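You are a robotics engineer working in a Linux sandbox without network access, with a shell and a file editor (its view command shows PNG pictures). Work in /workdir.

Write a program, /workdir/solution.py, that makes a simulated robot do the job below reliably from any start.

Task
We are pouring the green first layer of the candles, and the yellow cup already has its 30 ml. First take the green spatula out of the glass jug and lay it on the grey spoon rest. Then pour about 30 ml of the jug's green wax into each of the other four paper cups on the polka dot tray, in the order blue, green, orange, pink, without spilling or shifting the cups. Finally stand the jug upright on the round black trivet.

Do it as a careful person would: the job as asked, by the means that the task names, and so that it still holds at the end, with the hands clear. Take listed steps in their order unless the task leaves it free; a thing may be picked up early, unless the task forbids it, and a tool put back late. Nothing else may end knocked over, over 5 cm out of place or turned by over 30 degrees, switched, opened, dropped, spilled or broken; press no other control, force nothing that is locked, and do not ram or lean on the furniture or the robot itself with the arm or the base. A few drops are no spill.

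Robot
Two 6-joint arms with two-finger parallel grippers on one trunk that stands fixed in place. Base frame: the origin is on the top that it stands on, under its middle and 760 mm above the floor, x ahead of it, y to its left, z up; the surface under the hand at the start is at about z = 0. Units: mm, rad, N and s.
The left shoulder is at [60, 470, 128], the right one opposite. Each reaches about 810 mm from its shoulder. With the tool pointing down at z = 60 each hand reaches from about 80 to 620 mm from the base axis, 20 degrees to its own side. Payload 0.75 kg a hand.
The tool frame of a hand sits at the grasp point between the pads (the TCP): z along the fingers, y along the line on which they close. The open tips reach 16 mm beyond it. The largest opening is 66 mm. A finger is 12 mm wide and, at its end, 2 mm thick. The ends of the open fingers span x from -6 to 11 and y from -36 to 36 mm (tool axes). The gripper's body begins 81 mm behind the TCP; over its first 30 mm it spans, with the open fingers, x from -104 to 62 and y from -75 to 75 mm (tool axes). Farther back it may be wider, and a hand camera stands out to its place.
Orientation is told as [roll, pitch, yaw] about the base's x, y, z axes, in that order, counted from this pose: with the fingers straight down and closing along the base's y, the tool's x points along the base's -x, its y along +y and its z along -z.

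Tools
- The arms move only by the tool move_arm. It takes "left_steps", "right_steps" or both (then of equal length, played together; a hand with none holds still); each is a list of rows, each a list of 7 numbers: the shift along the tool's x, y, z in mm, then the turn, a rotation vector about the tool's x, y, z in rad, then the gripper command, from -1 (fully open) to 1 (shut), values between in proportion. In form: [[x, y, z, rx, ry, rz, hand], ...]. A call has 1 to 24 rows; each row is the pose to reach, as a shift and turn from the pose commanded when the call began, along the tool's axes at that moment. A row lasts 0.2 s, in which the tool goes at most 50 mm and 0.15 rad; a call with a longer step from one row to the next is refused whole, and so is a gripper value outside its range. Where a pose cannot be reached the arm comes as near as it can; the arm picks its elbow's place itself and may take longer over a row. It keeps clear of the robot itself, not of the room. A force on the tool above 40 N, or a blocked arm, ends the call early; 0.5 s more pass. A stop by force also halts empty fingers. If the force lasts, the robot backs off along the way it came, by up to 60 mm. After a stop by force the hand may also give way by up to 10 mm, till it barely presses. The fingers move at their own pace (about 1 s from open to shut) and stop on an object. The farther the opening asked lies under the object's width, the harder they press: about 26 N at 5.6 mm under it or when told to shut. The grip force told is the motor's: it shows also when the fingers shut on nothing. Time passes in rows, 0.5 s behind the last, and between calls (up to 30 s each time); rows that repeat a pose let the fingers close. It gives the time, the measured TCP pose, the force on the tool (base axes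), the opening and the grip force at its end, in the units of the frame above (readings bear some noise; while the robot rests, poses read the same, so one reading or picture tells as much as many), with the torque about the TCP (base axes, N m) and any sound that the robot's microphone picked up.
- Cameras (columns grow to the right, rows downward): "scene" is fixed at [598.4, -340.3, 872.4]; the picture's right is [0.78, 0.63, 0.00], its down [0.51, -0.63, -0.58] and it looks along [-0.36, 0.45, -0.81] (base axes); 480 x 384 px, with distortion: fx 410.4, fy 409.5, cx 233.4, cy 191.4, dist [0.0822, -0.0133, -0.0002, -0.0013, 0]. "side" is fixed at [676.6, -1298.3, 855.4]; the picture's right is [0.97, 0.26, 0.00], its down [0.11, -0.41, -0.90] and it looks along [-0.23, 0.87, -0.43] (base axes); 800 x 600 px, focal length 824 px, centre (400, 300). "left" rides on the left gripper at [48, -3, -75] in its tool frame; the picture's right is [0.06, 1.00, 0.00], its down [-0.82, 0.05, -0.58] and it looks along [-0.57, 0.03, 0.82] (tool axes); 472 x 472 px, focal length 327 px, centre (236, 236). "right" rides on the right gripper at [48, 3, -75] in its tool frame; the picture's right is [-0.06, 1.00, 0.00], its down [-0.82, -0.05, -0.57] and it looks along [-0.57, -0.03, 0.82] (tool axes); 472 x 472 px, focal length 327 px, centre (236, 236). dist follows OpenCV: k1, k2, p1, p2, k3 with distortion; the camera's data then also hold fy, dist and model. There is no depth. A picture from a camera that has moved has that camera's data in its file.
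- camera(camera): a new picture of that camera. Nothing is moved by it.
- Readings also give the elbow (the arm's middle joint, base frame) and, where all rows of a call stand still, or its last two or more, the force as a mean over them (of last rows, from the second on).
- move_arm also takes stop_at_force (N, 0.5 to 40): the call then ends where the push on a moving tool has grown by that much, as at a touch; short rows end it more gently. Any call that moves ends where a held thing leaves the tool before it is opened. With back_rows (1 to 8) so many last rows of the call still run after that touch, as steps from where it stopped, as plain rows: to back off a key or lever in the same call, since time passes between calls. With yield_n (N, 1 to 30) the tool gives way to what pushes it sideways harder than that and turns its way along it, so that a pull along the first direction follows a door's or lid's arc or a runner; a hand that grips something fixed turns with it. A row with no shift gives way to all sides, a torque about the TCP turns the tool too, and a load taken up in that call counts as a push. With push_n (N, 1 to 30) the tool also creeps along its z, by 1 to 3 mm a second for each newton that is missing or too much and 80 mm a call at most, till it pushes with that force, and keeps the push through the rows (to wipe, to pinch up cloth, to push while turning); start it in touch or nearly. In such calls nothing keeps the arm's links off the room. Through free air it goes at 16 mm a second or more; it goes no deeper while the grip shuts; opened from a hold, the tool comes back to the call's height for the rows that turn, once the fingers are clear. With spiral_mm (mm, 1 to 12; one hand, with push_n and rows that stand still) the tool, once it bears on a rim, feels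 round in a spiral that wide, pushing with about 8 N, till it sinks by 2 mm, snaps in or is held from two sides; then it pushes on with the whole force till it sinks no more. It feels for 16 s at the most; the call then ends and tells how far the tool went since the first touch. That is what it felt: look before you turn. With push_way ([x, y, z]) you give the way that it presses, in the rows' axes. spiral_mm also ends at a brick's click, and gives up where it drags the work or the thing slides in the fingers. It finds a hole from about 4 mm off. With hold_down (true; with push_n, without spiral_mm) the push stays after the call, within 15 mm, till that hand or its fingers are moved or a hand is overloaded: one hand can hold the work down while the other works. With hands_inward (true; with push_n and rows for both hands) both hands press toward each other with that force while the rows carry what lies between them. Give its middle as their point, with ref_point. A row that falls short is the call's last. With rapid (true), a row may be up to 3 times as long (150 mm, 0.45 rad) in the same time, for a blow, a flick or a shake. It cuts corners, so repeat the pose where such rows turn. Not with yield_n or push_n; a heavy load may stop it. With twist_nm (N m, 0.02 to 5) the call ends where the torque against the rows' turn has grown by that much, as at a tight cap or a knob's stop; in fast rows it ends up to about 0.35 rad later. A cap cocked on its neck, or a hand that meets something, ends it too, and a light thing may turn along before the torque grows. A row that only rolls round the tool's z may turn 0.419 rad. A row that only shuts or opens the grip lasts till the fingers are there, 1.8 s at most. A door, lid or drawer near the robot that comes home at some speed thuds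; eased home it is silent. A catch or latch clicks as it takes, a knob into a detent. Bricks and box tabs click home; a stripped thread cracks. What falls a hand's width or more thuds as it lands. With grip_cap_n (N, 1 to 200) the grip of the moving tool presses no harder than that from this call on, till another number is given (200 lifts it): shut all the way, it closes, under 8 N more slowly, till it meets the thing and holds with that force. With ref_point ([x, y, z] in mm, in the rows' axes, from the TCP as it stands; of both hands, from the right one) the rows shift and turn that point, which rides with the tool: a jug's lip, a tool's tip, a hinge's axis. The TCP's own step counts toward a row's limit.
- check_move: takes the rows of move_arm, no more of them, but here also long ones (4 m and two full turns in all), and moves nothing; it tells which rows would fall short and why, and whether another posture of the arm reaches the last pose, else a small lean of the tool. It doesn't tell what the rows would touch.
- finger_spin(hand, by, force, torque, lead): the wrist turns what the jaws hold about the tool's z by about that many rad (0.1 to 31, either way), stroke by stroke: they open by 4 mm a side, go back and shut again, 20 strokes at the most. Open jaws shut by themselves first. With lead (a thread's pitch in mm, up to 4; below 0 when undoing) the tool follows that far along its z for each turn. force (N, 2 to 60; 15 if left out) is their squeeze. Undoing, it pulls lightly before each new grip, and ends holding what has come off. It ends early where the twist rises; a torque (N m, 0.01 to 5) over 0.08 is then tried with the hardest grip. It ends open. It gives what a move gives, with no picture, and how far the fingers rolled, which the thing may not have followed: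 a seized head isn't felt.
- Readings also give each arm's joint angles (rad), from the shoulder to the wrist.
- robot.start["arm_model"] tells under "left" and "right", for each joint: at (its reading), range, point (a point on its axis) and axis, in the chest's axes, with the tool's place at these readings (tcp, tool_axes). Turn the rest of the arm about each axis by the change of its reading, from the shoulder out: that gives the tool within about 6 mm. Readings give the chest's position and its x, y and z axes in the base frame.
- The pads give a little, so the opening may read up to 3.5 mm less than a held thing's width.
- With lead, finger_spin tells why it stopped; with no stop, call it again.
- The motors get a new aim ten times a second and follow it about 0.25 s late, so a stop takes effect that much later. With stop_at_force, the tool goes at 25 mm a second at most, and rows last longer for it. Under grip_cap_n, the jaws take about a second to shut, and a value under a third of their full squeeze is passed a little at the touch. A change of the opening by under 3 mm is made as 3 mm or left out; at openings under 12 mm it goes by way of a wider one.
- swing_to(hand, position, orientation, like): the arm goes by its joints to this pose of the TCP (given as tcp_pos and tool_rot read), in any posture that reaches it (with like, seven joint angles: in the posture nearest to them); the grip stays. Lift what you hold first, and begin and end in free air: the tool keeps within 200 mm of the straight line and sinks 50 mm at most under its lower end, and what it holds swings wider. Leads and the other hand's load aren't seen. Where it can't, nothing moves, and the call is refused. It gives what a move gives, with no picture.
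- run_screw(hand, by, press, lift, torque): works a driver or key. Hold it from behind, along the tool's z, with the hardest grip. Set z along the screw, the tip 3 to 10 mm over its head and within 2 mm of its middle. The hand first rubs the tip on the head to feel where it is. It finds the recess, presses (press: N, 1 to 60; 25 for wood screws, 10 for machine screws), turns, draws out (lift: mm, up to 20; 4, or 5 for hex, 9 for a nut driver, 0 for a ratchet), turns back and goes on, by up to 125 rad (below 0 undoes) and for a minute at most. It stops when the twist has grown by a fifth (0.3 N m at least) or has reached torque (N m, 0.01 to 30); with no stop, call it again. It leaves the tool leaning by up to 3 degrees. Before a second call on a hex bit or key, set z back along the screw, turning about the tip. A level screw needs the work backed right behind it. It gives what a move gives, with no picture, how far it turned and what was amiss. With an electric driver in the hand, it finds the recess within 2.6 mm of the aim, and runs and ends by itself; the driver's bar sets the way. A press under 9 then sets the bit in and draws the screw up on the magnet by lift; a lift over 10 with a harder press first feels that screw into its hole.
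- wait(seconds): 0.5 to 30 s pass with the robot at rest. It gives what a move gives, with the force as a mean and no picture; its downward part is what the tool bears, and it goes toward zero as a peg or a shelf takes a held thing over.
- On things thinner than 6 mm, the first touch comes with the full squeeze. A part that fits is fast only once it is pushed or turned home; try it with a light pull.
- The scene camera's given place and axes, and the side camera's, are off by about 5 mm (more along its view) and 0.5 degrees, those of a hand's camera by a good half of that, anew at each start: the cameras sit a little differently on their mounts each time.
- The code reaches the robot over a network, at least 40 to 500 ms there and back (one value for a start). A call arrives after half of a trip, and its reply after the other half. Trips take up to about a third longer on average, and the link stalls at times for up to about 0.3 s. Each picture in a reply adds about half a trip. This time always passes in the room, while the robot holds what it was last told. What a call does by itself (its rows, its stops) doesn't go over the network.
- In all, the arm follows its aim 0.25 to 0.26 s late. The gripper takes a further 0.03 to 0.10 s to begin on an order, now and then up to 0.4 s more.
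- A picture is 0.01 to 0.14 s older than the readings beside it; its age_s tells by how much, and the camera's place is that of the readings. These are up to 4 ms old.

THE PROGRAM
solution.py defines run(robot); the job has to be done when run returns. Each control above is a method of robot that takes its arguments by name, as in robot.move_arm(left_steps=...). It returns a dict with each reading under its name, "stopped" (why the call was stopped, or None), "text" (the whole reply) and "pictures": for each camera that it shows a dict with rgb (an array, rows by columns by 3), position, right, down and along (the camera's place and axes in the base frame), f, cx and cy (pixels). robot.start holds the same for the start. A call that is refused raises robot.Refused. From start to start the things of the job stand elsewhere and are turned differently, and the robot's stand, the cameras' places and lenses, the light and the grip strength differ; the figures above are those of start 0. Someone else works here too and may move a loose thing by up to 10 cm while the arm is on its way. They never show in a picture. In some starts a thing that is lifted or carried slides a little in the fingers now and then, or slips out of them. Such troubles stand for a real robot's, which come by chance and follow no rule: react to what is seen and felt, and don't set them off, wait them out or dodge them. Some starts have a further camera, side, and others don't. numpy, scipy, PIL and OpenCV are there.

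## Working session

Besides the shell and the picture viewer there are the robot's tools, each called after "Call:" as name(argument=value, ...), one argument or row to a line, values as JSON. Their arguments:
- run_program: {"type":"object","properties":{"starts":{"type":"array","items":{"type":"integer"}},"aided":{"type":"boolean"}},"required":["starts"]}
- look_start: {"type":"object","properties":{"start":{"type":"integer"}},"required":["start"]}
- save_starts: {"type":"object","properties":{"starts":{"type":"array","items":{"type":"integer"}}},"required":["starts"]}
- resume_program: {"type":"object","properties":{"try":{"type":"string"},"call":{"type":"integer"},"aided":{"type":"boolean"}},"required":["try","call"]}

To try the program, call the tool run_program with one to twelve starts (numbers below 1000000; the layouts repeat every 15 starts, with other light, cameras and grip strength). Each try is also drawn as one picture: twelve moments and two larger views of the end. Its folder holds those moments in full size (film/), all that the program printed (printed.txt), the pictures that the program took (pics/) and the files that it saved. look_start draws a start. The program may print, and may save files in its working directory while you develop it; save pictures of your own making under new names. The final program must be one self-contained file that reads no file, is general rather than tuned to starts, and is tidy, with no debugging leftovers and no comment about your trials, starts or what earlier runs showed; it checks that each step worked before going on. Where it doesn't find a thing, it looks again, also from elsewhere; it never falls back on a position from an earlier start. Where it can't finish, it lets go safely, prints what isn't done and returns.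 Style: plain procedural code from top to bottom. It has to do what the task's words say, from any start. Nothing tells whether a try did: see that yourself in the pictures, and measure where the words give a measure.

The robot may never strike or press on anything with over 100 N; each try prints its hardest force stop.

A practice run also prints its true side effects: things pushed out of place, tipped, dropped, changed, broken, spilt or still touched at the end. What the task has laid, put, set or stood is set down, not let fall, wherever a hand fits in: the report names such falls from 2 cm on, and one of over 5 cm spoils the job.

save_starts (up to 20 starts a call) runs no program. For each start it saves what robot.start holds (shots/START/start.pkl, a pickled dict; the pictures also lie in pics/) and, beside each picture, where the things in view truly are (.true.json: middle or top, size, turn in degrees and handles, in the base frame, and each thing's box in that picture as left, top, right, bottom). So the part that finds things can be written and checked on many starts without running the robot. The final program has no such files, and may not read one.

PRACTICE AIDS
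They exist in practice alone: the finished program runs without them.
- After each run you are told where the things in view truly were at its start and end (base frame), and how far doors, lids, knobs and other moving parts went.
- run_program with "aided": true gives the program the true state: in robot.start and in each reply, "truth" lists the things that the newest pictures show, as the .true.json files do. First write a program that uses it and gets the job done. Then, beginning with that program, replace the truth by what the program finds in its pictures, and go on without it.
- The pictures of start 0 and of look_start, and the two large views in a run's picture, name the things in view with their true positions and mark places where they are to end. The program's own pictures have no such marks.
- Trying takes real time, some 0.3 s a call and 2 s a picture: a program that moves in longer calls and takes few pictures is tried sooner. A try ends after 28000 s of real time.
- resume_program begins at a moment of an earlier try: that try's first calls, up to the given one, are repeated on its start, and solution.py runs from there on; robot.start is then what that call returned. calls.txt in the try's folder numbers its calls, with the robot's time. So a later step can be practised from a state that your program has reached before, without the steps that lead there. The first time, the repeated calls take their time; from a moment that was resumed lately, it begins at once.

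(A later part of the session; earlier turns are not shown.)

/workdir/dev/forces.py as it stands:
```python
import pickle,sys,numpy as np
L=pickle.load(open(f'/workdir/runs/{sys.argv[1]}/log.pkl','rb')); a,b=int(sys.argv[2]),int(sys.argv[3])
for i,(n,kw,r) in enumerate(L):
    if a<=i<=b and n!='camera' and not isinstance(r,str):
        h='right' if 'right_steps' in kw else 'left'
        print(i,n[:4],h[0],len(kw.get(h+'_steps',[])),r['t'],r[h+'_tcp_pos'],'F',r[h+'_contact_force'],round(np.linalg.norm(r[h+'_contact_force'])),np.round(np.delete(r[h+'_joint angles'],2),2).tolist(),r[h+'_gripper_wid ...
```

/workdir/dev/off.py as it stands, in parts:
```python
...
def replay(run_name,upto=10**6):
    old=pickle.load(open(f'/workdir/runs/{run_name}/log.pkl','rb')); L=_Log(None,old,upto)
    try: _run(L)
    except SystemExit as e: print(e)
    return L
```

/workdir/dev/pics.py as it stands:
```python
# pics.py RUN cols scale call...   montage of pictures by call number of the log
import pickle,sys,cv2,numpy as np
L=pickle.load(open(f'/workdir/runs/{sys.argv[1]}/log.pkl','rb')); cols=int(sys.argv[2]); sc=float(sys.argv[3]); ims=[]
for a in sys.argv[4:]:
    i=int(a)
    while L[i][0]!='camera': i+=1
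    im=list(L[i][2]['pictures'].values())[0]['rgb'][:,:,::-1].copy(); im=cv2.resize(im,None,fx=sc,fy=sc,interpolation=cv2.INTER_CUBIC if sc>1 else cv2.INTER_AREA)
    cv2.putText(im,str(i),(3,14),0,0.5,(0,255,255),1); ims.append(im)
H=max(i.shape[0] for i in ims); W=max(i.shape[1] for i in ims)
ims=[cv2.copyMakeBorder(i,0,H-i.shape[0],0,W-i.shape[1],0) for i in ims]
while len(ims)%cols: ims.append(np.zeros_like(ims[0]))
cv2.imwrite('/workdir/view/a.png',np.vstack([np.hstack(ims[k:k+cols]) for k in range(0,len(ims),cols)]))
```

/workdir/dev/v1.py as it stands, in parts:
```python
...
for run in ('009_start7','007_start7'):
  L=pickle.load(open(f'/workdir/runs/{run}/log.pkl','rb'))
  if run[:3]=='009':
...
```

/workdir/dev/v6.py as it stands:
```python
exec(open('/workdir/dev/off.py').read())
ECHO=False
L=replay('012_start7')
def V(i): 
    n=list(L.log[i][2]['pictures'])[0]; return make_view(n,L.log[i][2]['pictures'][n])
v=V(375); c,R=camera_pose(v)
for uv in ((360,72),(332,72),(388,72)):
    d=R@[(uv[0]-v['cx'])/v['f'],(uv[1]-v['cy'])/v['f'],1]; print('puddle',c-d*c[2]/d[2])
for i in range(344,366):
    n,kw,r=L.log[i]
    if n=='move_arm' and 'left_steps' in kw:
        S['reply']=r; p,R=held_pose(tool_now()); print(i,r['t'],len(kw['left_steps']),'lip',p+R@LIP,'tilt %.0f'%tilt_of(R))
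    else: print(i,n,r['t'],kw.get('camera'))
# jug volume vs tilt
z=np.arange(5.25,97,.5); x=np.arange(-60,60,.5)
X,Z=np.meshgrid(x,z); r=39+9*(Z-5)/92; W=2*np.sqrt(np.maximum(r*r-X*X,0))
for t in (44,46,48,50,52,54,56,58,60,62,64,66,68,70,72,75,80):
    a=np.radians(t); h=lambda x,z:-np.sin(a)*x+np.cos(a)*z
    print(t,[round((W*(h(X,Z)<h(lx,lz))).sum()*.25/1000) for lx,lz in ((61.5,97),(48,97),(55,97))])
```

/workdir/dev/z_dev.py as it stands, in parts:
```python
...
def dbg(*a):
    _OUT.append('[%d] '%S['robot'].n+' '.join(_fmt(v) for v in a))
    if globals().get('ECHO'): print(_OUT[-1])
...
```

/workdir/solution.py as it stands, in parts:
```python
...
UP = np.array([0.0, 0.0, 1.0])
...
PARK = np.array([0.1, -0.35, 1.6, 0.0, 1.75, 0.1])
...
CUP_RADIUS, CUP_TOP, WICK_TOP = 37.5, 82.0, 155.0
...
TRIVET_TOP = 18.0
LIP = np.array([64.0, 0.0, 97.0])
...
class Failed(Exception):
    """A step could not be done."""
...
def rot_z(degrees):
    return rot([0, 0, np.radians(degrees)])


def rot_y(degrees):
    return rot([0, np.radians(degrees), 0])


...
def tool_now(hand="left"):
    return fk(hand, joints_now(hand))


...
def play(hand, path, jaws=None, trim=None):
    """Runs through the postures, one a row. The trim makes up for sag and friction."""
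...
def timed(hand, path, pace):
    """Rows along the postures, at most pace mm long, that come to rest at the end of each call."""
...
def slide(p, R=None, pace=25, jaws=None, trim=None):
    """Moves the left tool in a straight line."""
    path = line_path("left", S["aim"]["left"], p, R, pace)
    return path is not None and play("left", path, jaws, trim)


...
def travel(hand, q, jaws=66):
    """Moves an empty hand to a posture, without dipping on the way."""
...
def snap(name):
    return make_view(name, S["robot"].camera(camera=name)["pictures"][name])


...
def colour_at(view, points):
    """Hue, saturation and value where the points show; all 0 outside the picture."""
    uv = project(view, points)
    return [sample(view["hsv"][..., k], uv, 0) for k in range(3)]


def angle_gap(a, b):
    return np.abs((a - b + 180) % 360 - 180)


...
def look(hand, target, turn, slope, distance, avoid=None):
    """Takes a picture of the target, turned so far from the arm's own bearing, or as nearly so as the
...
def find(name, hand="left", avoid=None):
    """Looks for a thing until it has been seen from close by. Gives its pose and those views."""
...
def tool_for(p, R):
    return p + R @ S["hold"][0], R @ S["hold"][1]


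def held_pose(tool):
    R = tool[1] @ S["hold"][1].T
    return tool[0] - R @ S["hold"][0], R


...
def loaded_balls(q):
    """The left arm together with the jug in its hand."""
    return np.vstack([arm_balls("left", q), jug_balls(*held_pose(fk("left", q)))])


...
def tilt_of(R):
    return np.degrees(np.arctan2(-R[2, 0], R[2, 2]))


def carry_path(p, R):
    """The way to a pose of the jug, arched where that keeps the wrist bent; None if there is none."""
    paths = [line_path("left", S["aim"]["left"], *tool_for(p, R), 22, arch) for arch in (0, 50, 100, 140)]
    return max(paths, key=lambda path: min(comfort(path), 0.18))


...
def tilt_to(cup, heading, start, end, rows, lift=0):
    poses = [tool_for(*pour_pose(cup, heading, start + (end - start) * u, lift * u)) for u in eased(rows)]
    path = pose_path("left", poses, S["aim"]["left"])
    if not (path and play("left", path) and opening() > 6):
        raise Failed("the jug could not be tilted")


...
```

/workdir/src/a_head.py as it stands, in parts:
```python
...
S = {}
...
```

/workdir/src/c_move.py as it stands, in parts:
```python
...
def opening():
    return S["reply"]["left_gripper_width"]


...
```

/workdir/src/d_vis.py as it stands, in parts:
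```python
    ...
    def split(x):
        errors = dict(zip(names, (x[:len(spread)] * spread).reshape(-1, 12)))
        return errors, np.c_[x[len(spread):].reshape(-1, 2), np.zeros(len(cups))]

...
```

View /workdir/view/a.png

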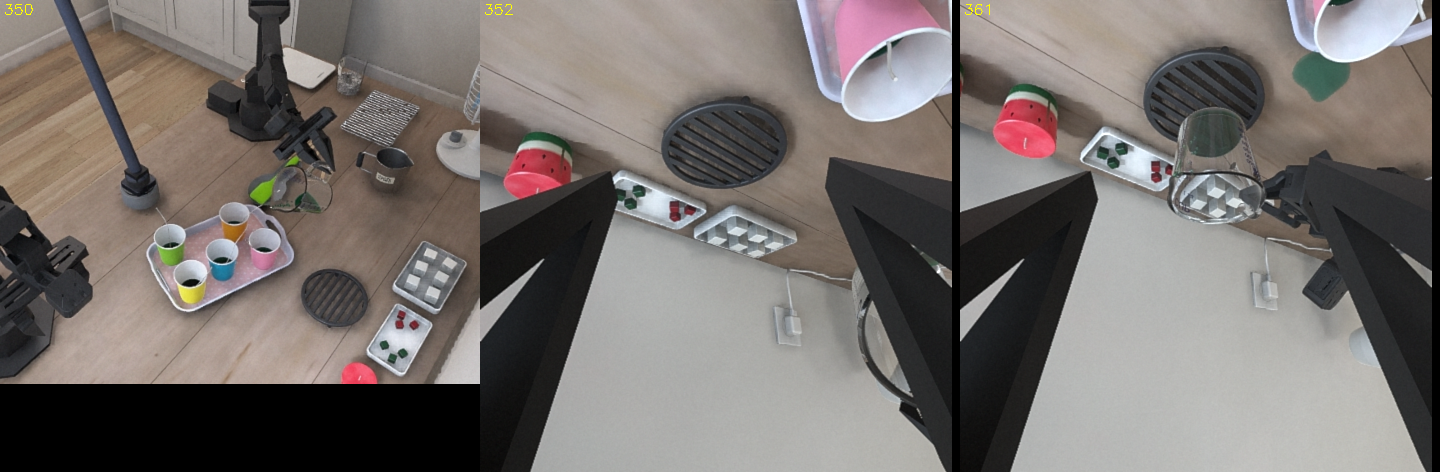

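```bash
cd /workdir; sed -i "s/else: print(i,n,r\['t'\],kw.get('camera'))/else: print(i,n,kw.get('camera'))/" dev/v6.py; cat >> dev/v6.py <<'E'
S['reply']=L.log[348][2]
for i in (348,):
    pass
E
python dev/v6.py; ls runs/012_start7/film; python dev/forces.py 012_start7 344 380
```

```text
puddle [462.  126.4   0. ]
puddle [483.5 100.6   0. ]
puddle [440.3 152.4   0. ]
344 camera right
345 408.9 3 lip [399.8  28.9 178.9] tilt 62
346 wait None
347 camera right
348 413.2 4 lip [398.7  31.8 190. ] tilt 56
349 move_arm None
350 camera scene
351 move_arm None
352 camera right
353 move_arm None
354 434.7 24 lip [473.8 -13.7 237.8] tilt 28
355 440.2 24 lip [571.  -25.6 275.2] tilt 1
356 443.4 13 lip [569.2 -29.7 165.3] tilt -0
357 444.5 2 lip [570.3 -25.6 158.8] tilt -0
358 445.6 2 lip [569.4 -24.8 156. ] tilt 0
359 446.6 2 lip [568.9 -23.4 152.6] tilt 1
360 move_arm None
361 camera right
362 452.4 7 lip [567.6 -23.8 135.2] tilt -0
363 453.5 2 lip [568.6 -22.7 124.9] tilt 0
364 454.5 2 lip [569.5 -22.1 124. ] tilt 0
365 455.6 2 lip [568.3 -23.4 125.6] tilt 0
44 [180, 256, 216]
46 [159, 238, 196]
48 [140, 219, 176]
50 [121, 200, 156]
52 [104, 181, 138]
54 [88, 163, 121]
56 [73, 146, 105]
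58 [60, 130, 90]
60 [48, 115, 76]
62 [37, 100, 63]
64 [27, 87, 51]
66 [19, 74, 40]
68 [12, 62, 31]
70 [7, 51, 22]
72 [3, 40, 15]
75 [0, 27, 6]
80 [0, 9, 0]
00_0s.png
01_18s.png
02_46s.png
03_72s.png
04_102s.png
05_128s.png
06_166s.png
07_207s.png
08_257s.png
09_335s.png
10_413s.png
11_481s.png
345 move l 3 408.9 [462.0, 117.3, 288.9] F [9.3, -15.9, -1.6] 18 [0.94, 0.08, 1.72, -1.28, 0.65, 0.43] 8.9
346 wait l 0 411.5 [461.9, 117.8, 288.5] F [8.9, -13.7, -1.7] 16 [0.94, 0.07, 1.72, -1.28, 0.65, 0.43] 8.9
348 move l 4 413.2 [468.7, 129.3, 287.7] F [2.0, -5.6, -9.9] 12 [0.88, 0.05, 1.72, -1.14, 0.58, 0.38] 8.9
349 move r 16 417.1 [326.8, -442.1, 324.2] F [13.0, 1.7, 9.8] 16 [0.04, -0.34, 1.61, 0.09, 1.74, 0.09] 65.9
351 move r 15 421.1 [416.8, -127.9, 233.5] F [-12.3, -11.6, -5.8] 18 [0.74, 0.13, 1.48, 0.08, 1.03, 0.01] 65.9
353 move r 15 429.2 [326.7, -441.9, 324.7] F [12.1, 2.4, 9.8] 16 [0.04, -0.34, 1.61, 0.08, 1.74, 0.1] 65.9
354 move l 24 434.7 [525.7, 130.9, 271.9] F [-12.7, 11.5, -7.5] 19 [0.79, 0.19, 1.6, -1.17, 0.51, 0.92] 8.9
355 move l 24 440.2 [589.0, 127.0, 236.9] F [-13.1, 9.9, -4.6] 17 [0.7, 0.39, 1.4, -1.07, 0.48, 1.33] 8.9
356 move l 13 443.4 [590.9, 123.5, 124.6] F [2.4, -2.4, 2.5] 4 [0.7, 0.54, 1.57, -1.78, 0.41, 2.1] 8.9
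357 move l 2 444.5 [588.7, 127.9, 117.8] F [3.8, -1.8, -1.4] 4 [0.7, 0.54, 1.58, -1.77, 0.42, 2.11] 8.9
358 move l 2 445.6 [587.7, 128.8, 115.4] F [5.0, -3.5, -0.8] 6 [0.7, 0.54, 1.59, -1.77, 0.42, 2.11] 8.9
359 move l 2 446.6 [587.2, 130.6, 113.4] F [3.8, -2.2, -2.7] 5 [0.7, 0.54, 1.6, -1.78, 0.43, 2.12] 8.9
360 move r 14 450.1 [419.8, -127.4, 287.0] F [-10.9, -10.6, -7.2] 17 [0.73, 0.12, 1.32, 0.08, 1.16, 0.0] 65.9
362 move l 7 452.4 [587.5, 129.9, 93.8] F [3.7, -2.2, 2.3] 5 [0.7, 0.58, 1.61, -1.95, 0.44, 2.3] 8.9
363 move l 2 453.5 [587.1, 131.5, 85.0] F [-5.8, 5.9, -0.2] 8 [0.7, 0.59, 1.61, -1.93, 0.45, 2.29] 8.9
364 move l 2 454.5 [587.0, 132.3, 84.3] F [-10.0, 8.5, -0.2] 13 [0.7, 0.59, 1.61, -1.92, 0.45, 2.28] 8.9
365 move l 2 455.6 [587.1, 130.7, 85.2] F [-9.9, 7.1, 1.1] 12 [0.7, 0.59, 1.61, -1.94, 0.44, 2.29] 8.9
366 move l 4 457.0 [587.6, 129.4, 83.9] F [-6.4, 4.6, 0.8] 8 [0.7, 0.6, 1.61, -1.96, 0.45, 2.32] 8.9
368 move l 3 458.5 [587.8, 128.9, 79.8] F [-7.4, 6.3, 2.3] 10 [0.7, 0.6, 1.61, -1.98, 0.45, 2.34] 8.9
370 move l 3 460.1 [588.3, 128.4, 76.4] F [-6.0, 4.4, 2.3] 8 [0.7, 0.61, 1.61, -1.99, 0.45, 2.35] 8.9
372 move l 3 461.6 [588.6, 128.1, 74.5] F [-4.1, 3.5, 1.9] 6 [0.7, 0.62, 1.61, -2.01, 0.45, 2.38] 8.9
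374 move l 3 463.1 [588.9, 128.0, 74.0] F [-5.0, 5.7, 4.5] 9 [0.7, 0.62, 1.61, -2.02, 0.46, 2.39] 8.9
376 move l 1 465.2 [588.8, 128.1, 73.7] F [2.3, -1.4, 0.0] 3 [0.7, 0.62, 1.61, -2.02, 0.46, 2.4] 22.0
377 move l 8 467.5 [548.8, 139.2, 77.4] F [13.6, -10.3, -7.7] 19 [0.74, 0.52, 1.78, -2.05, 0.51, 2.46] 22.0
378 move l 11 470.4 [546.8, 137.4, 224.8] F [1.0, -0.5, -6.5] 7 [0.74, 0.28, 1.59, -1.16, 0.49, 1.46] 22.0
```

```bash
cd /workdir; cat > dev/zoom.py <<'E'
# zoom.py RUN cols scale  call:x:y:half ...
import pickle,sys,cv2,numpy as np
L=pickle.load(open(f'/workdir/runs/{sys.argv[1]}/log.pkl','rb')); cols=int(sys.argv[2]); sc=float(sys.argv[3]); ims=[]
for a in sys.argv[4:]:
    i,x,y,h=map(int,a.split(':'))
    while L[i][0]!='camera': i+=1
    im=list(L[i][2]['pictures'].values())[0]['rgb'][:,:,::-1]; im=cv2.copyMakeBorder(np.ascontiguousarray(im),h,h,h,h,0)[y:y+2*h,x:x+2*h]
    im=cv2.resize(im,None,fx=sc,fy=sc,interpolation=cv2.INTER_CUBIC); cv2.putText(im,str(i),(3,14),0,0.5,(0,255,255),1); ims.append(im)
while len(ims)%cols: ims.append(np.zeros_like(ims[0]))
cv2.imwrite('/workdir/view/a.png',np.vstack([np.hstack(ims[k:k+cols]) for k in range(0,len(ims),cols)]))
E
python dev/zoom.py 012_start7 4 3 141:250:130:75 326:250:110:75 344:250:100:75 347:250:100:75 347:250:260:75 350:300:190:75 361:260:160:75 361:350:90:75
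```

```text
(no output)
```

View /workdir/view/a.png

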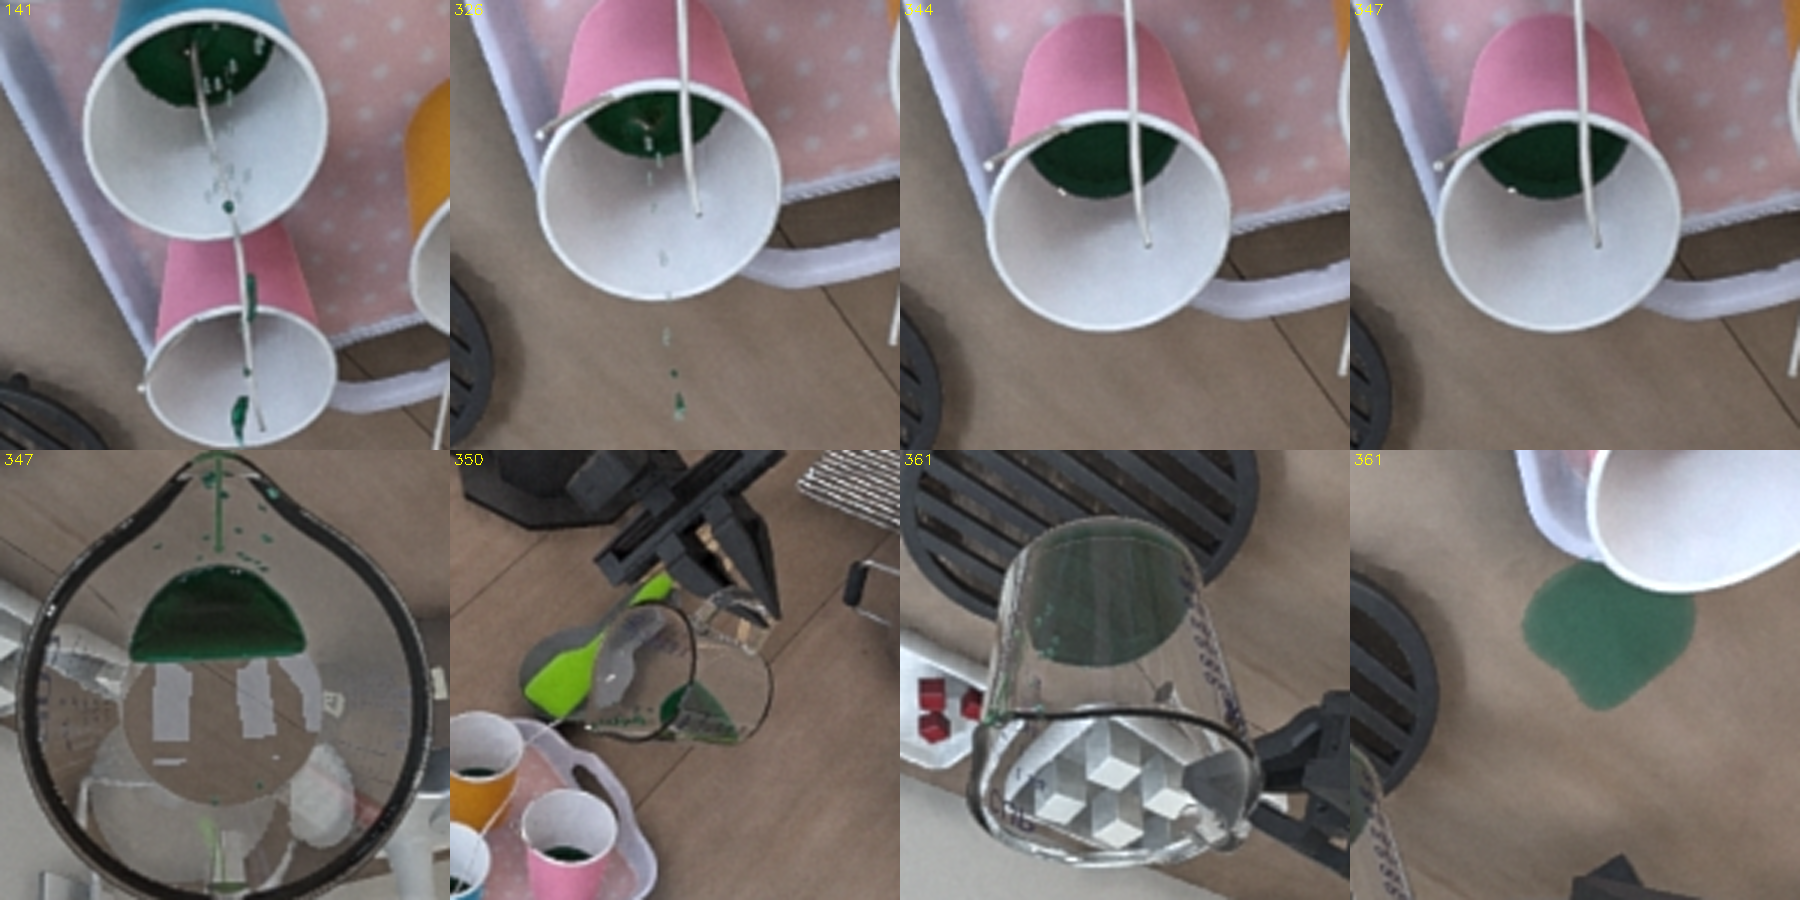

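```bash
cd /workdir; cat > dev/x1.py <<'E'

def stand_jug():
    travel("right", PARK)
    trivet = find("trivet", "right", loaded_balls(S["aim"]["left"]))[0] + TRIVET_TOP * UP
    travel("right", PARK)
    way = carry_path(trivet + (WICK_TOP + 10) * UP, rot_z(-95))
    look("right", np.array([480,100,100.]), 0, 45, 400, np.vstack([loaded_balls(q) for q in way[::6]]))
    snap("scene")
    for k in range(0,len(way),6):
        play("left", way[k:k+6]); p,R=held_pose(tool_now()); dbg(k,p,p+R@LIP,tilt_of(R)); snap("right"); snap("scene")
E
cat src/[a-y]_*.py dev/x1.py dev/z_dev.py > solution.py; echo "RESUME=('/workdir/runs/012_start7/log.pkl',353)" >> solution.py
```

```text
(no output)
```

Call:
resume_program(
  try="012_start7",
  call=353,
  aided=true,
)

```text
start 7: the program ran to its end; ended at 468 s after 27 calls; force stops 0; side effects: spilled 11 ml or g; jug is still touched; something was spilt; picture: runs/013_start7/film.png
truly, at the start (base frame, mm): silicone spatula middle [447.0, 195.0, 94.0], turned 73.0 degrees; spoon rest middle [260.0, 270.0, 15.0], turned -90.0 degrees; glass measuring jug middle [448.0, 171.0, 49.0], turned -132.0 degrees; wicked paper cup middle [333.0, -59.0, 44.0], turned 35.0 degrees; wicked paper cup middle [209.0, -100.0, 44.0], turned -94.0 degrees; wicked paper cup middle [284.0, 50.0, 44.0], turned 82.0 degrees; wicked paper cup middle [391.0, 28.0, 44.0], turned 20.0 degrees; trivet top [580.0, 40.0, 18.0], turned -90.0 degrees; candle wick middle [348.0, -32.0, 80.0]; candle wick middle [385.0, -8.0, 77.0]; candle wick middle [311.0, 62.0, 76.0]; candle wick middle [347.0, -146.0, 82.0]; candle wick middle [183.0, -85.0, 68.0]; wicked paper cup middle [317.0, -149.0, 44.0], turned -65.0 degrees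; polka dot tray middle [303.0, -29.0, 20.0], turned -112.0 degrees; craft stick middle [262.0, 419.0, 1.0], turned -88.0 degrees
truly, at the end (base frame, mm): silicone spatula middle [262.0, 274.0, 18.0], turned 90.0 degrees; spoon rest middle [264.0, 270.0, 15.0], turned -90.0 degrees; glass measuring jug middle [577.0, 61.0, 229.0], turned -97.0 degrees; wicked paper cup middle [333.0, -59.0, 44.0], turned 35.0 degrees; wicked paper cup middle [209.0, -100.0, 44.0], turned -94.0 degrees; wicked paper cup middle [284.0, 50.0, 44.0], turned 82.0 degrees; wicked paper cup middle [391.0, 28.0, 44.0], turned 20.0 degrees; trivet top [580.0, 40.0, 18.0], turned -90.0 degrees; candle wick middle [347.0, -146.0, 82.0]; trivet middle [580.0, 40.0, 9.0], turned -90.0 degrees; candle wick middle [348.0, -32.0, 80.0]; candle wick middle [385.0, -8.0, 77.0]; wax cube middle [702.0, 183.0, 17.0], turned -82.0 degrees; dye block middle [719.0, 94.0, 11.0], turned -80.0 degrees; wax cube middle [700.0, 232.0, 17.0], turned -80.0 degrees; dye block middle [726.0, 69.0, 11.0], turned -51.0 degrees
truly, parts that move: left hot plate heat dial turns from 210 (shut) to 0 (open) degrees: 210 at the start, 210 to 210 on the way, 210 at the end
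```

```bash
cd /workdir; ls runs | tail -2; tail -12 runs/013*/dbg.txt
```

```text
012_start7
013_start7
[347] poured pink 29.4
[352] find trivet [578.  45.   0.] [574.  39.   0.] 0.0 score 0.68
[352]   found [574.7  39.7  -0. ] 6.4
[357] 0 [465.8 125.1 201.7] [405.9  26.2 213.3] 50.8
[360] 6 [482.2 107.3 192.5] [431.7   7.  222.7] 41.5
[363] 12 [501.3  89.9 185.1] [459.9  -7.9 232.3] 32.6
[366] 18 [509.7  81.8 183.1] [473.1 -13.5 238.6] 28.0
[369] 24 [519.6  74.  180.4] [488.  -18.4 243.3] 23.7
[372] 30 [541.   58.2 178.9] [520.1 -25.3 256.9] 14.4
[375] 36 [563.9  44.  177.7] [553.4 -27.8 268.5] 5.2
[378] 42 [576.   39.7 178.9] [570.5 -25.7 274.9] 0.9
cpu 17 robot 468 calls 380
```

```bash
cd /workdir; python dev/zoom.py 013_start7 4 2.4 356:330:230:95 359:330:230:95 362:330:230:95 365:330:230:95 368:330:230:95 371:330:230:95 374:330:230:95 380:330:230:95; cp view/a.png view/b.png;  python dev/pics.py 013_start7 4 1 355 358 361 364 367 370 373 379
```

```text
(no output)
```

View /workdir/view/b.png

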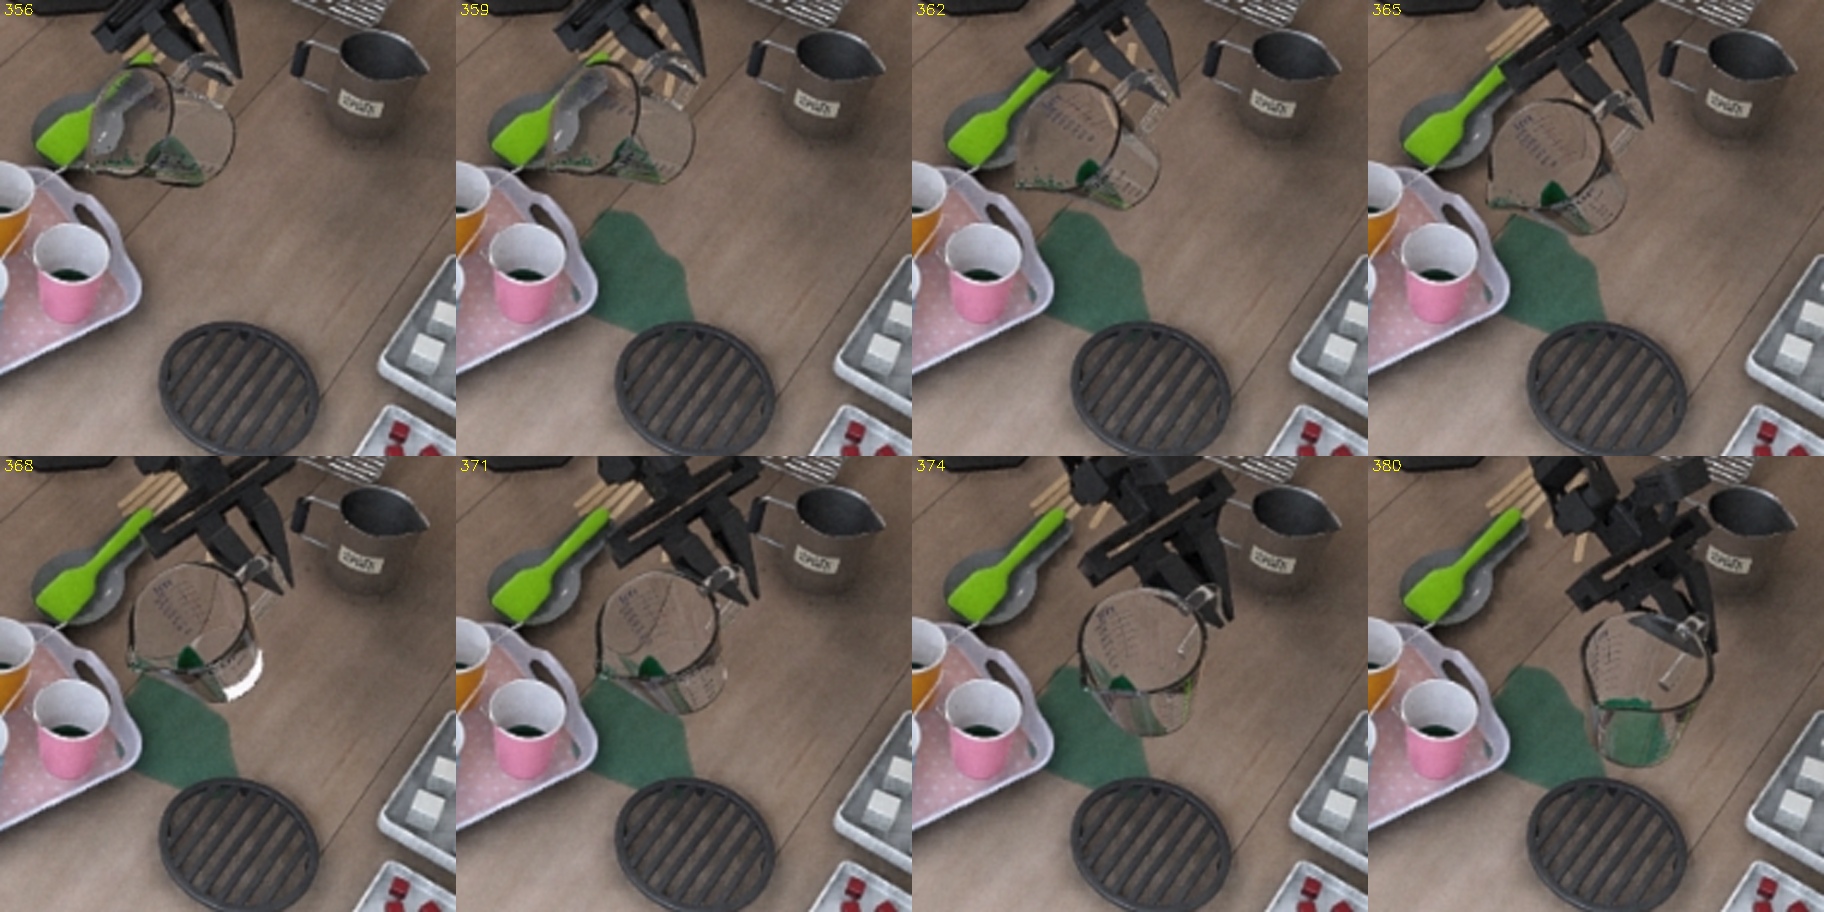

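View /workdir/view/a.png

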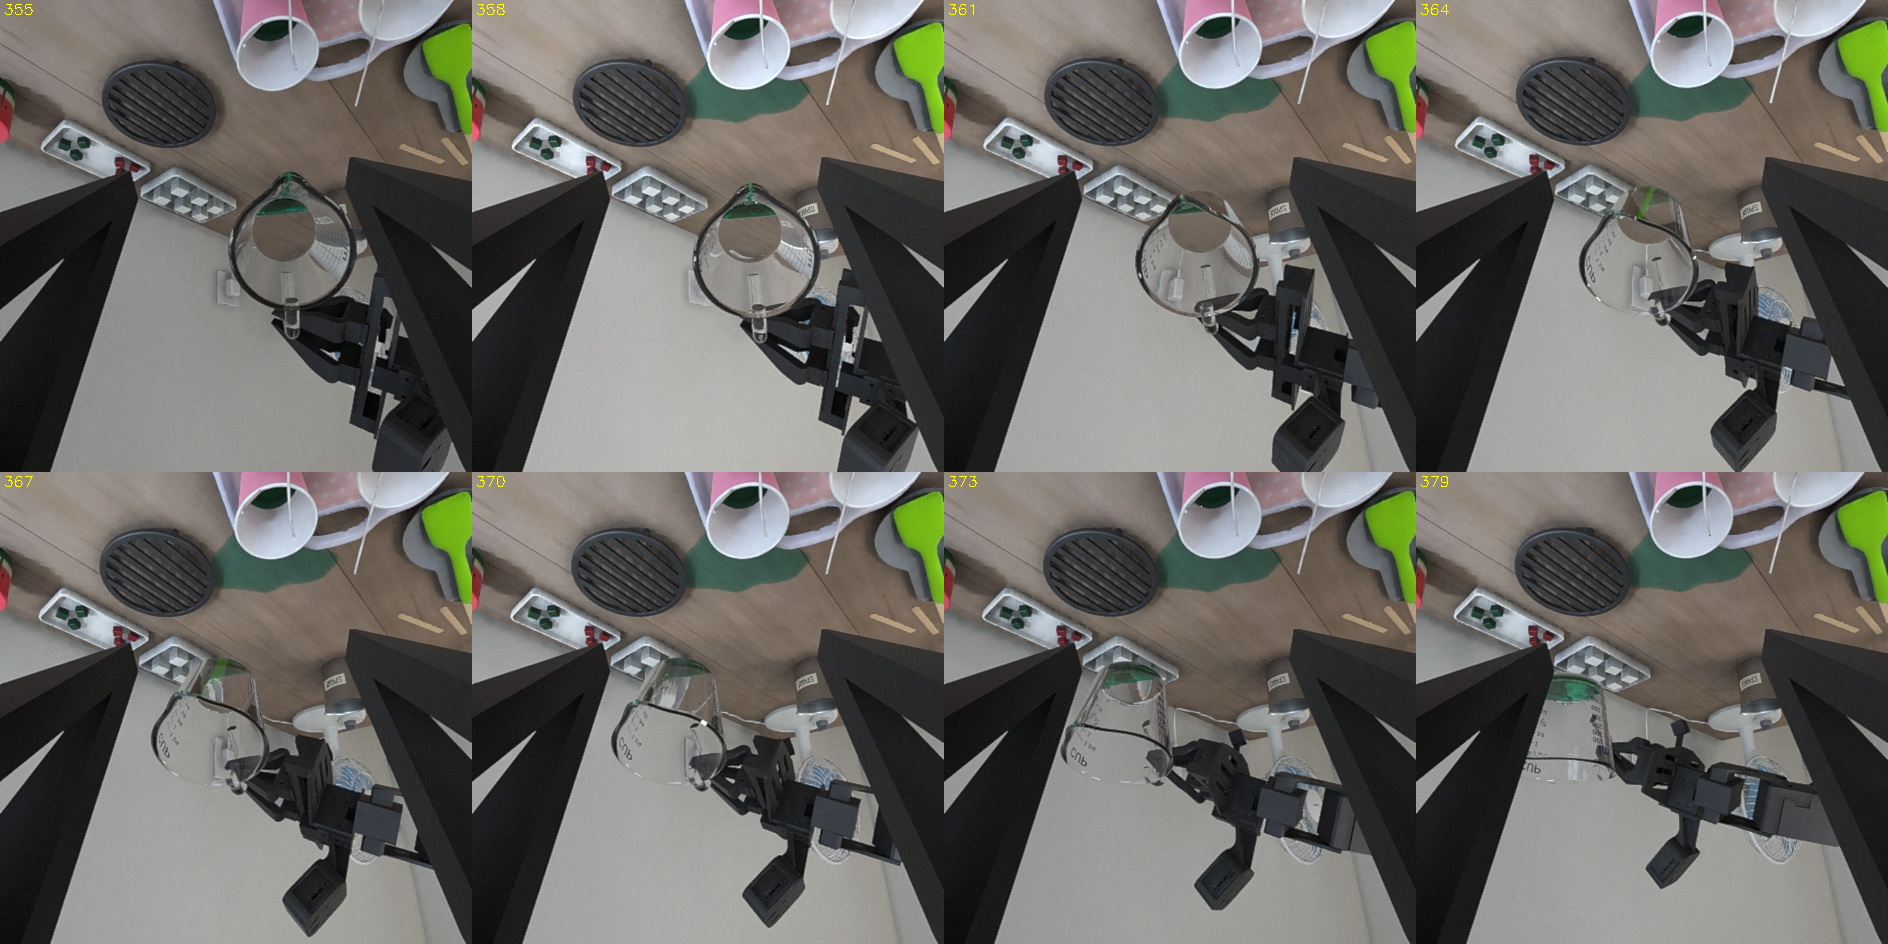

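```bash
cd /workdir; cat > dev/x1.py <<'E'

def puddle():
    v=snap("scene"); x,y=np.meshgrid(np.arange(425,640,2.),np.arange(-40,220,2.)); h,s,val=colour_at(v,np.dstack([x,y,0*x]))
    return 4*((angle_gap(h,150)<30)&(s>0.2)&(val>0.25)).sum()
def stand_jug():
    travel("right", PARK)
    trivet = find("trivet", "right", loaded_balls(S["aim"]["left"]))[0] + TRIVET_TOP * UP
    travel("right", PARK)
    cup=S['cups']['pink']; q54=S['aim']['left']
    way = carry_path(trivet + (WICK_TOP + 10) * UP, rot_z(-95))
    dbg('before',puddle())
    tilt_to(cup,-123,54,20,8,10); dbg('fast back after long rest',puddle())
    for w in (0.5,3,6,10,20):
        play('left',timed('left',np.linspace(S['aim']['left'],q54,9),15))
        S['reply']=S['robot'].wait(seconds=w); play('left',way[:6]); play('left',way[6:12]); dbg('rest',w,puddle())
E
cat src/[a-y]_*.py dev/x1.py dev/z_dev.py > solution.py; echo "RESUME=('/workdir/runs/012_start7/log.pkl',353)" >> solution.py
```

```text
(no output)
```

Call:
resume_program(
  try="012_start7",
  call=353,
  aided=true,
)

```text
start 7: the program ran to its end; ended at 527 s after 28 calls; force stops 0; side effects: jug tipped; spilled 11 ml or g; jug is still touched; something was spilt; picture: runs/014_start7/film.png
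truly, at the start (base frame, mm): silicone spatula middle [447.0, 195.0, 94.0], turned 73.0 degrees; spoon rest middle [260.0, 270.0, 15.0], turned -90.0 degrees; glass measuring jug middle [448.0, 171.0, 49.0], turned -132.0 degrees; wicked paper cup middle [333.0, -59.0, 44.0], turned 35.0 degrees; wicked paper cup middle [209.0, -100.0, 44.0], turned -94.0 degrees; wicked paper cup middle [284.0, 50.0, 44.0], turned 82.0 degrees; wicked paper cup middle [391.0, 28.0, 44.0], turned 20.0 degrees; trivet top [580.0, 40.0, 18.0], turned -90.0 degrees; candle wick middle [348.0, -32.0, 80.0]; candle wick middle [385.0, -8.0, 77.0]; candle wick middle [311.0, 62.0, 76.0]; candle wick middle [347.0, -146.0, 82.0]; candle wick middle [183.0, -85.0, 68.0]; wicked paper cup middle [317.0, -149.0, 44.0], turned -65.0 degrees; polka dot tray middle [303.0, -29.0, 20.0], turned -112.0 degrees; craft stick middle [262.0, 419.0, 1.0], turned -88.0 degrees
truly, at the end (base frame, mm): silicone spatula middle [262.0, 274.0, 18.0], turned 90.0 degrees; spoon rest middle [264.0, 270.0, 15.0], turned -90.0 degrees; glass measuring jug middle [473.0, 93.0, 242.0], turned -116.0 degrees; wicked paper cup middle [333.0, -59.0, 44.0], turned 35.0 degrees; wicked paper cup middle [209.0, -100.0, 44.0], turned -94.0 degrees; wicked paper cup middle [284.0, 50.0, 44.0], turned 82.0 degrees; wicked paper cup middle [391.0, 28.0, 44.0], turned 20.0 degrees; trivet top [580.0, 40.0, 18.0], turned -90.0 degrees; candle wick middle [385.0, -8.0, 77.0]; candle wick middle [311.0, 62.0, 76.0]; trivet middle [580.0, 40.0, 9.0], turned -90.0 degrees; candle wick middle [348.0, -32.0, 80.0]; steel wax pitcher middle [363.0, -576.0, 48.0], turned 60.0 degrees; left hot plate heat dial middle [473.0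, -545.0, 43.0], turned to 210.0 degrees (shut 210.0, open 0.0); wax cube middle [702.0, 183.0, 17.0], turned -82.0 degrees; wax cube middle [700.0, 232.0, 17.0], turned -80.0 degrees
truly, parts that move: left hot plate heat dial turns from 210 (shut) to 0 (open) degrees: 210 at the start, 210 to 210 on the way, 210 at the end
```

```bash
cd /workdir; tail -9 runs/014*/dbg.txt
```

```text
[352]   found [574.7  39.7  -0. ] 6.4
[354] before 0
[356] fast back after long rest 7616
[361] rest 0.5 7576
[366] rest 3 7640
[371] rest 6 7636
[376] rest 10 7612
[381] rest 20 7612
cpu 17 robot 527 calls 381
```

```bash
cd /workdir; cat > dev/v7.py <<'E'
exec(open('/workdir/dev/off.py').read())
ECHO=False
L=replay('012_start7')
for run,a,b in (('012_start7',343,355),('013_start7',353,358),('014_start7',353,381)):
  log=pickle.load(open(f'/workdir/runs/{run}/log.pkl','rb'))
  for i in range(a,b):
    n,kw,r=log[i]
    if n!='camera':
        S['reply']=r; p,R=held_pose(tool_now()); print(run[:3],i,n,[k[0] for k in kw],r['t'],'foot',p+R@[39,0,5],'tilt %.2f'%tilt_of(R),r['left_gripper_width'])
E
python dev/v7.py
```

```text
012 343 move_arm ['l'] 407.3 foot [448.2 111.5 171.8] tilt 69.78 8.9
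012 345 move_arm ['l'] 408.9 foot [450.  107.2 158.1] tilt 62.17 8.9
012 346 wait ['s'] 411.5 foot [449.7 107.8 157.7] tilt 62.12 8.9
012 348 move_arm ['l'] 413.2 foot [446.3 108.3 158.7] tilt 55.61 8.9
012 349 move_arm ['r'] 417.1 foot [446.8 107.5 161.3] tilt 55.38 8.9
012 351 move_arm ['r'] 421.1 foot [446.9 107.1 163.1] tilt 55.28 8.9
012 353 move_arm ['r'] 429.2 foot [447.  107.  165.7] tilt 55.16 8.9
012 354 move_arm ['l'] 434.7 foot [499.1  46.9 168.7] tilt 28.25 8.9
013 353 move_arm ['r'] 429.2 foot [447.  107.  165.7] tilt 55.16 8.9
013 354 move_arm ['r'] 449.0 foot [447.1 107.3 169.6] tilt 55.05 8.9
013 357 move_arm ['l'] 451.4 foot [451.4 100.5 174.6] tilt 50.82 8.9
014 353 move_arm ['r'] 429.2 foot [447.  107.  165.7] tilt 55.16 8.9
014 355 move_arm ['l'] 448.8 foot [429.4  79.1 163.1] tilt 20.95 8.9
014 357 move_arm ['l'] 453.9 foot [444. 110. 177.] tilt 54.12 8.9
014 358 wait ['s'] 455.1 foot [444.8 109.8 177.5] tilt 54.43 8.9
014 359 move_arm ['l'] 457.0 foot [451.3 100.5 175.3] tilt 50.84 8.9
014 360 move_arm ['l'] 458.8 foot [468.9  77.1 170. ] tilt 41.46 8.9
014 362 move_arm ['l'] 461.7 foot [448.9 103.8 165.9] tilt 54.61 8.9
014 363 wait ['s'] 465.4 foot [448.1 104.9 166. ] tilt 54.66 8.9
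014 364 move_arm ['l'] 467.2 foot [452.1  98.7 170.2] tilt 50.71 8.9
014 365 move_arm ['l'] 469.3 foot [469.4  77.9 169.9] tilt 41.60 8.9
014 367 move_arm ['l'] 472.2 foot [449.9 104.8 166.3] tilt 54.67 8.9
014 368 wait ['s'] 478.8 foot [448.7 105.5 166.3] tilt 54.67 8.9
014 369 move_arm ['l'] 480.8 foot [452.   99.8 170.2] tilt 51.05 8.9
014 370 move_arm ['l'] 482.6 foot [468.7  77.5 170.8] tilt 41.46 8.9
014 372 move_arm ['l'] 485.5 foot [449.3 104.4 166.2] tilt 54.71 8.9
014 373 wait ['s'] 496.2 foot [447.6 105.5 166.4] tilt 54.67 8.9
014 374 move_arm ['l'] 498.0 foot [451.6 100.5 170.3] tilt 51.00 8.9
014 375 move_arm ['l'] 499.9 foot [468.8  77.2 169.7] tilt 41.32 8.9
014 377 move_arm ['l'] 502.8 foot [449.9 103.9 165.4] tilt 54.57 8.9
014 378 wait ['s'] 523.5 foot [447.1 105.8 167.9] tilt 54.76 8.9
014 379 move_arm ['l'] 525.3 foot [451.1  98.2 173.4] tilt 50.36 8.9
014 380 move_arm ['l'] 527.2 foot [468.7  76.  169.6] tilt 41.22 8.9
```

```bash
cd /workdir; cat > dev/x1.py <<'E'

def puddle():
    v=snap("scene"); x,y=np.meshgrid(np.arange(440,600,2.),np.arange(100,200,2.)); h,s,val=colour_at(v,np.dstack([x,y,0*x]))
    return 4*((angle_gap(h,150)<30)&(s>0.2)&(val>0.25)).sum()
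def foot():
    p,R=held_pose(tool_now()); return p+R@[39,0,5]
def pour(name):
    travel("right", PARK)
    for tilt in (0,33):
      lo=tool_for(np.array([470,170,200.]),rot_z(-140)@rot_y(tilt)); hi=tool_for(np.array([470,170,240.]),rot_z(-140)@rot_y(tilt))
      slide(*lo,pace=12); dbg('start',puddle())
      slide(*hi,pace=12); a=foot()
      for k in range(4):
        q=S['aim']['left']; play('left',[q+[0,0,0,0,0,0.03*np.sin(np.pi*(j+1)/3)] for j in range(24)])
      b=foot(); slide(*lo,pace=12); dbg('sway',tilt,b-a,puddle())
      for w in (2,4,6,9,14):
        slide(*hi,pace=12); a=foot(); S['reply']=S['robot'].wait(seconds=w); b=foot(); slide(*lo,pace=12); n=puddle(); dbg('rest',tilt,w,b-a,n)
        if n>1500: raise Failed('leak')
    raise Failed('done')
E
cat src/[a-y]_*.py dev/x1.py dev/z_dev.py > solution.py; echo "RESUME=('/workdir/runs/012_start7/log.pkl',98)" >> solution.py
```

```text
(no output)
```

Call:
resume_program(
  try="012_start7",
  call=98,
  aided=true,
)

```text
start 7: the program ran to its end; ended at 398 s after 66 calls; force stops 0; side effects: spilled 3 ml or g; jug is still touched; something was spilt; picture: runs/015_start7/film.png
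truly, at the start (base frame, mm): silicone spatula middle [447.0, 195.0, 94.0], turned 73.0 degrees; spoon rest middle [260.0, 270.0, 15.0], turned -90.0 degrees; glass measuring jug middle [448.0, 171.0, 49.0], turned -132.0 degrees; wicked paper cup middle [333.0, -59.0, 44.0], turned 35.0 degrees; wicked paper cup middle [209.0, -100.0, 44.0], turned -94.0 degrees; wicked paper cup middle [284.0, 50.0, 44.0], turned 82.0 degrees; wicked paper cup middle [391.0, 28.0, 44.0], turned 20.0 degrees; trivet top [580.0, 40.0, 18.0], turned -90.0 degrees; candle wick middle [348.0, -32.0, 80.0]; candle wick middle [385.0, -8.0, 77.0]; candle wick middle [311.0, 62.0, 76.0]; candle wick middle [347.0, -146.0, 82.0]; candle wick middle [183.0, -85.0, 68.0]; wicked paper cup middle [317.0, -149.0, 44.0], turned -65.0 degrees; polka dot tray middle [303.0, -29.0, 20.0], turned -112.0 degrees; craft stick middle [262.0, 419.0, 1.0], turned -88.0 degrees
truly, at the end (base frame, mm): silicone spatula middle [262.0, 274.0, 18.0], turned 90.0 degrees; spoon rest middle [264.0, 270.0, 15.0], turned -90.0 degrees; glass measuring jug middle [457.0, 166.0, 275.0], turned -142.0 degrees; wicked paper cup middle [333.0, -59.0, 44.0], turned 35.0 degrees; wicked paper cup middle [209.0, -100.0, 44.0], turned -94.0 degrees; wicked paper cup middle [284.0, 50.0, 44.0], turned 82.0 degrees; wicked paper cup middle [391.0, 28.0, 44.0], turned 20.0 degrees; trivet top [580.0, 40.0, 18.0], turned -90.0 degrees; steel wax pitcher middle [363.0, -576.0, 48.0], turned 60.0 degrees; candle wick middle [311.0, 62.0, 76.0]; candle wick middle [385.0, -8.0, 77.0]; left hot plate heat dial middle [473.0, -545.0, 43.0], turned to 210.0 degrees (shut 210.0, open 0.0); trivet middle [580.0, 40.0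, 9.0], turned -90.0 degrees; candle wick middle [348.0, -32.0, 80.0]; wax cube middle [702.0, 183.0, 17.0], turned -82.0 degrees; wax cube middle [700.0, 232.0, 17.0], turned -80.0 degrees
truly, parts that move: left hot plate heat dial turns from 210 (shut) to 0 (open) degrees: 210 at the start, 210 to 210 on the way, 210 at the end
Traceback (most recent call last):
  File "solution.py", line 1139, in run
    try: _run(L)
         ~~~~^^^
  File "solution.py", line 1074, in run
    pour(name)
    ~~~~^^^^^^
  File "solution.py", line 1094, in pour
    raise Failed('done')
<run_path>.Failed: done
```

```bash
cd /workdir; grep -E "sway|rest [0-9]|start|Failed" runs/015*/dbg.txt
```

```text
[107] start 0
[114] sway 0 [0.5 0.5 5.6] 0
[118] rest 0 2 [ 0.3 -0.1  1.4] 0
[122] rest 0 4 [ 0.4 -0.2  2.3] 0
[126] rest 0 6 [0.2 0.2 2.9] 0
[130] rest 0 9 [ 0.5 -0.6  3.4] 0
[134] rest 0 14 [0.2 0.4 4.2] 0
[137] start 0
[144] sway 33 [-0.1 -1.   9.1] 0
[148] rest 33 2 [ 0.5 -0.4  1.4] 0
[152] rest 33 4 [ 0.4 -0.2  2.6] 0
[156] rest 33 6 [ 0.3 -0.2  3.3] 0
[160] rest 33 9 [ 1.  -0.4  3.8] 0
[164] rest 33 14 [ 0.4 -1.2  4.9] 68
    raise Failed('done')
<run_path>.Failed: done
```

```bash
cd /workdir; python dev/zoom.py 015_start7 4 2.4 114:330:210:95 134:330:210:95 144:330:210:95 148:330:210:95 152:330:210:95 156:330:210:95 160:330:210:95 164:330:210:95
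```

```text
(no output)
```

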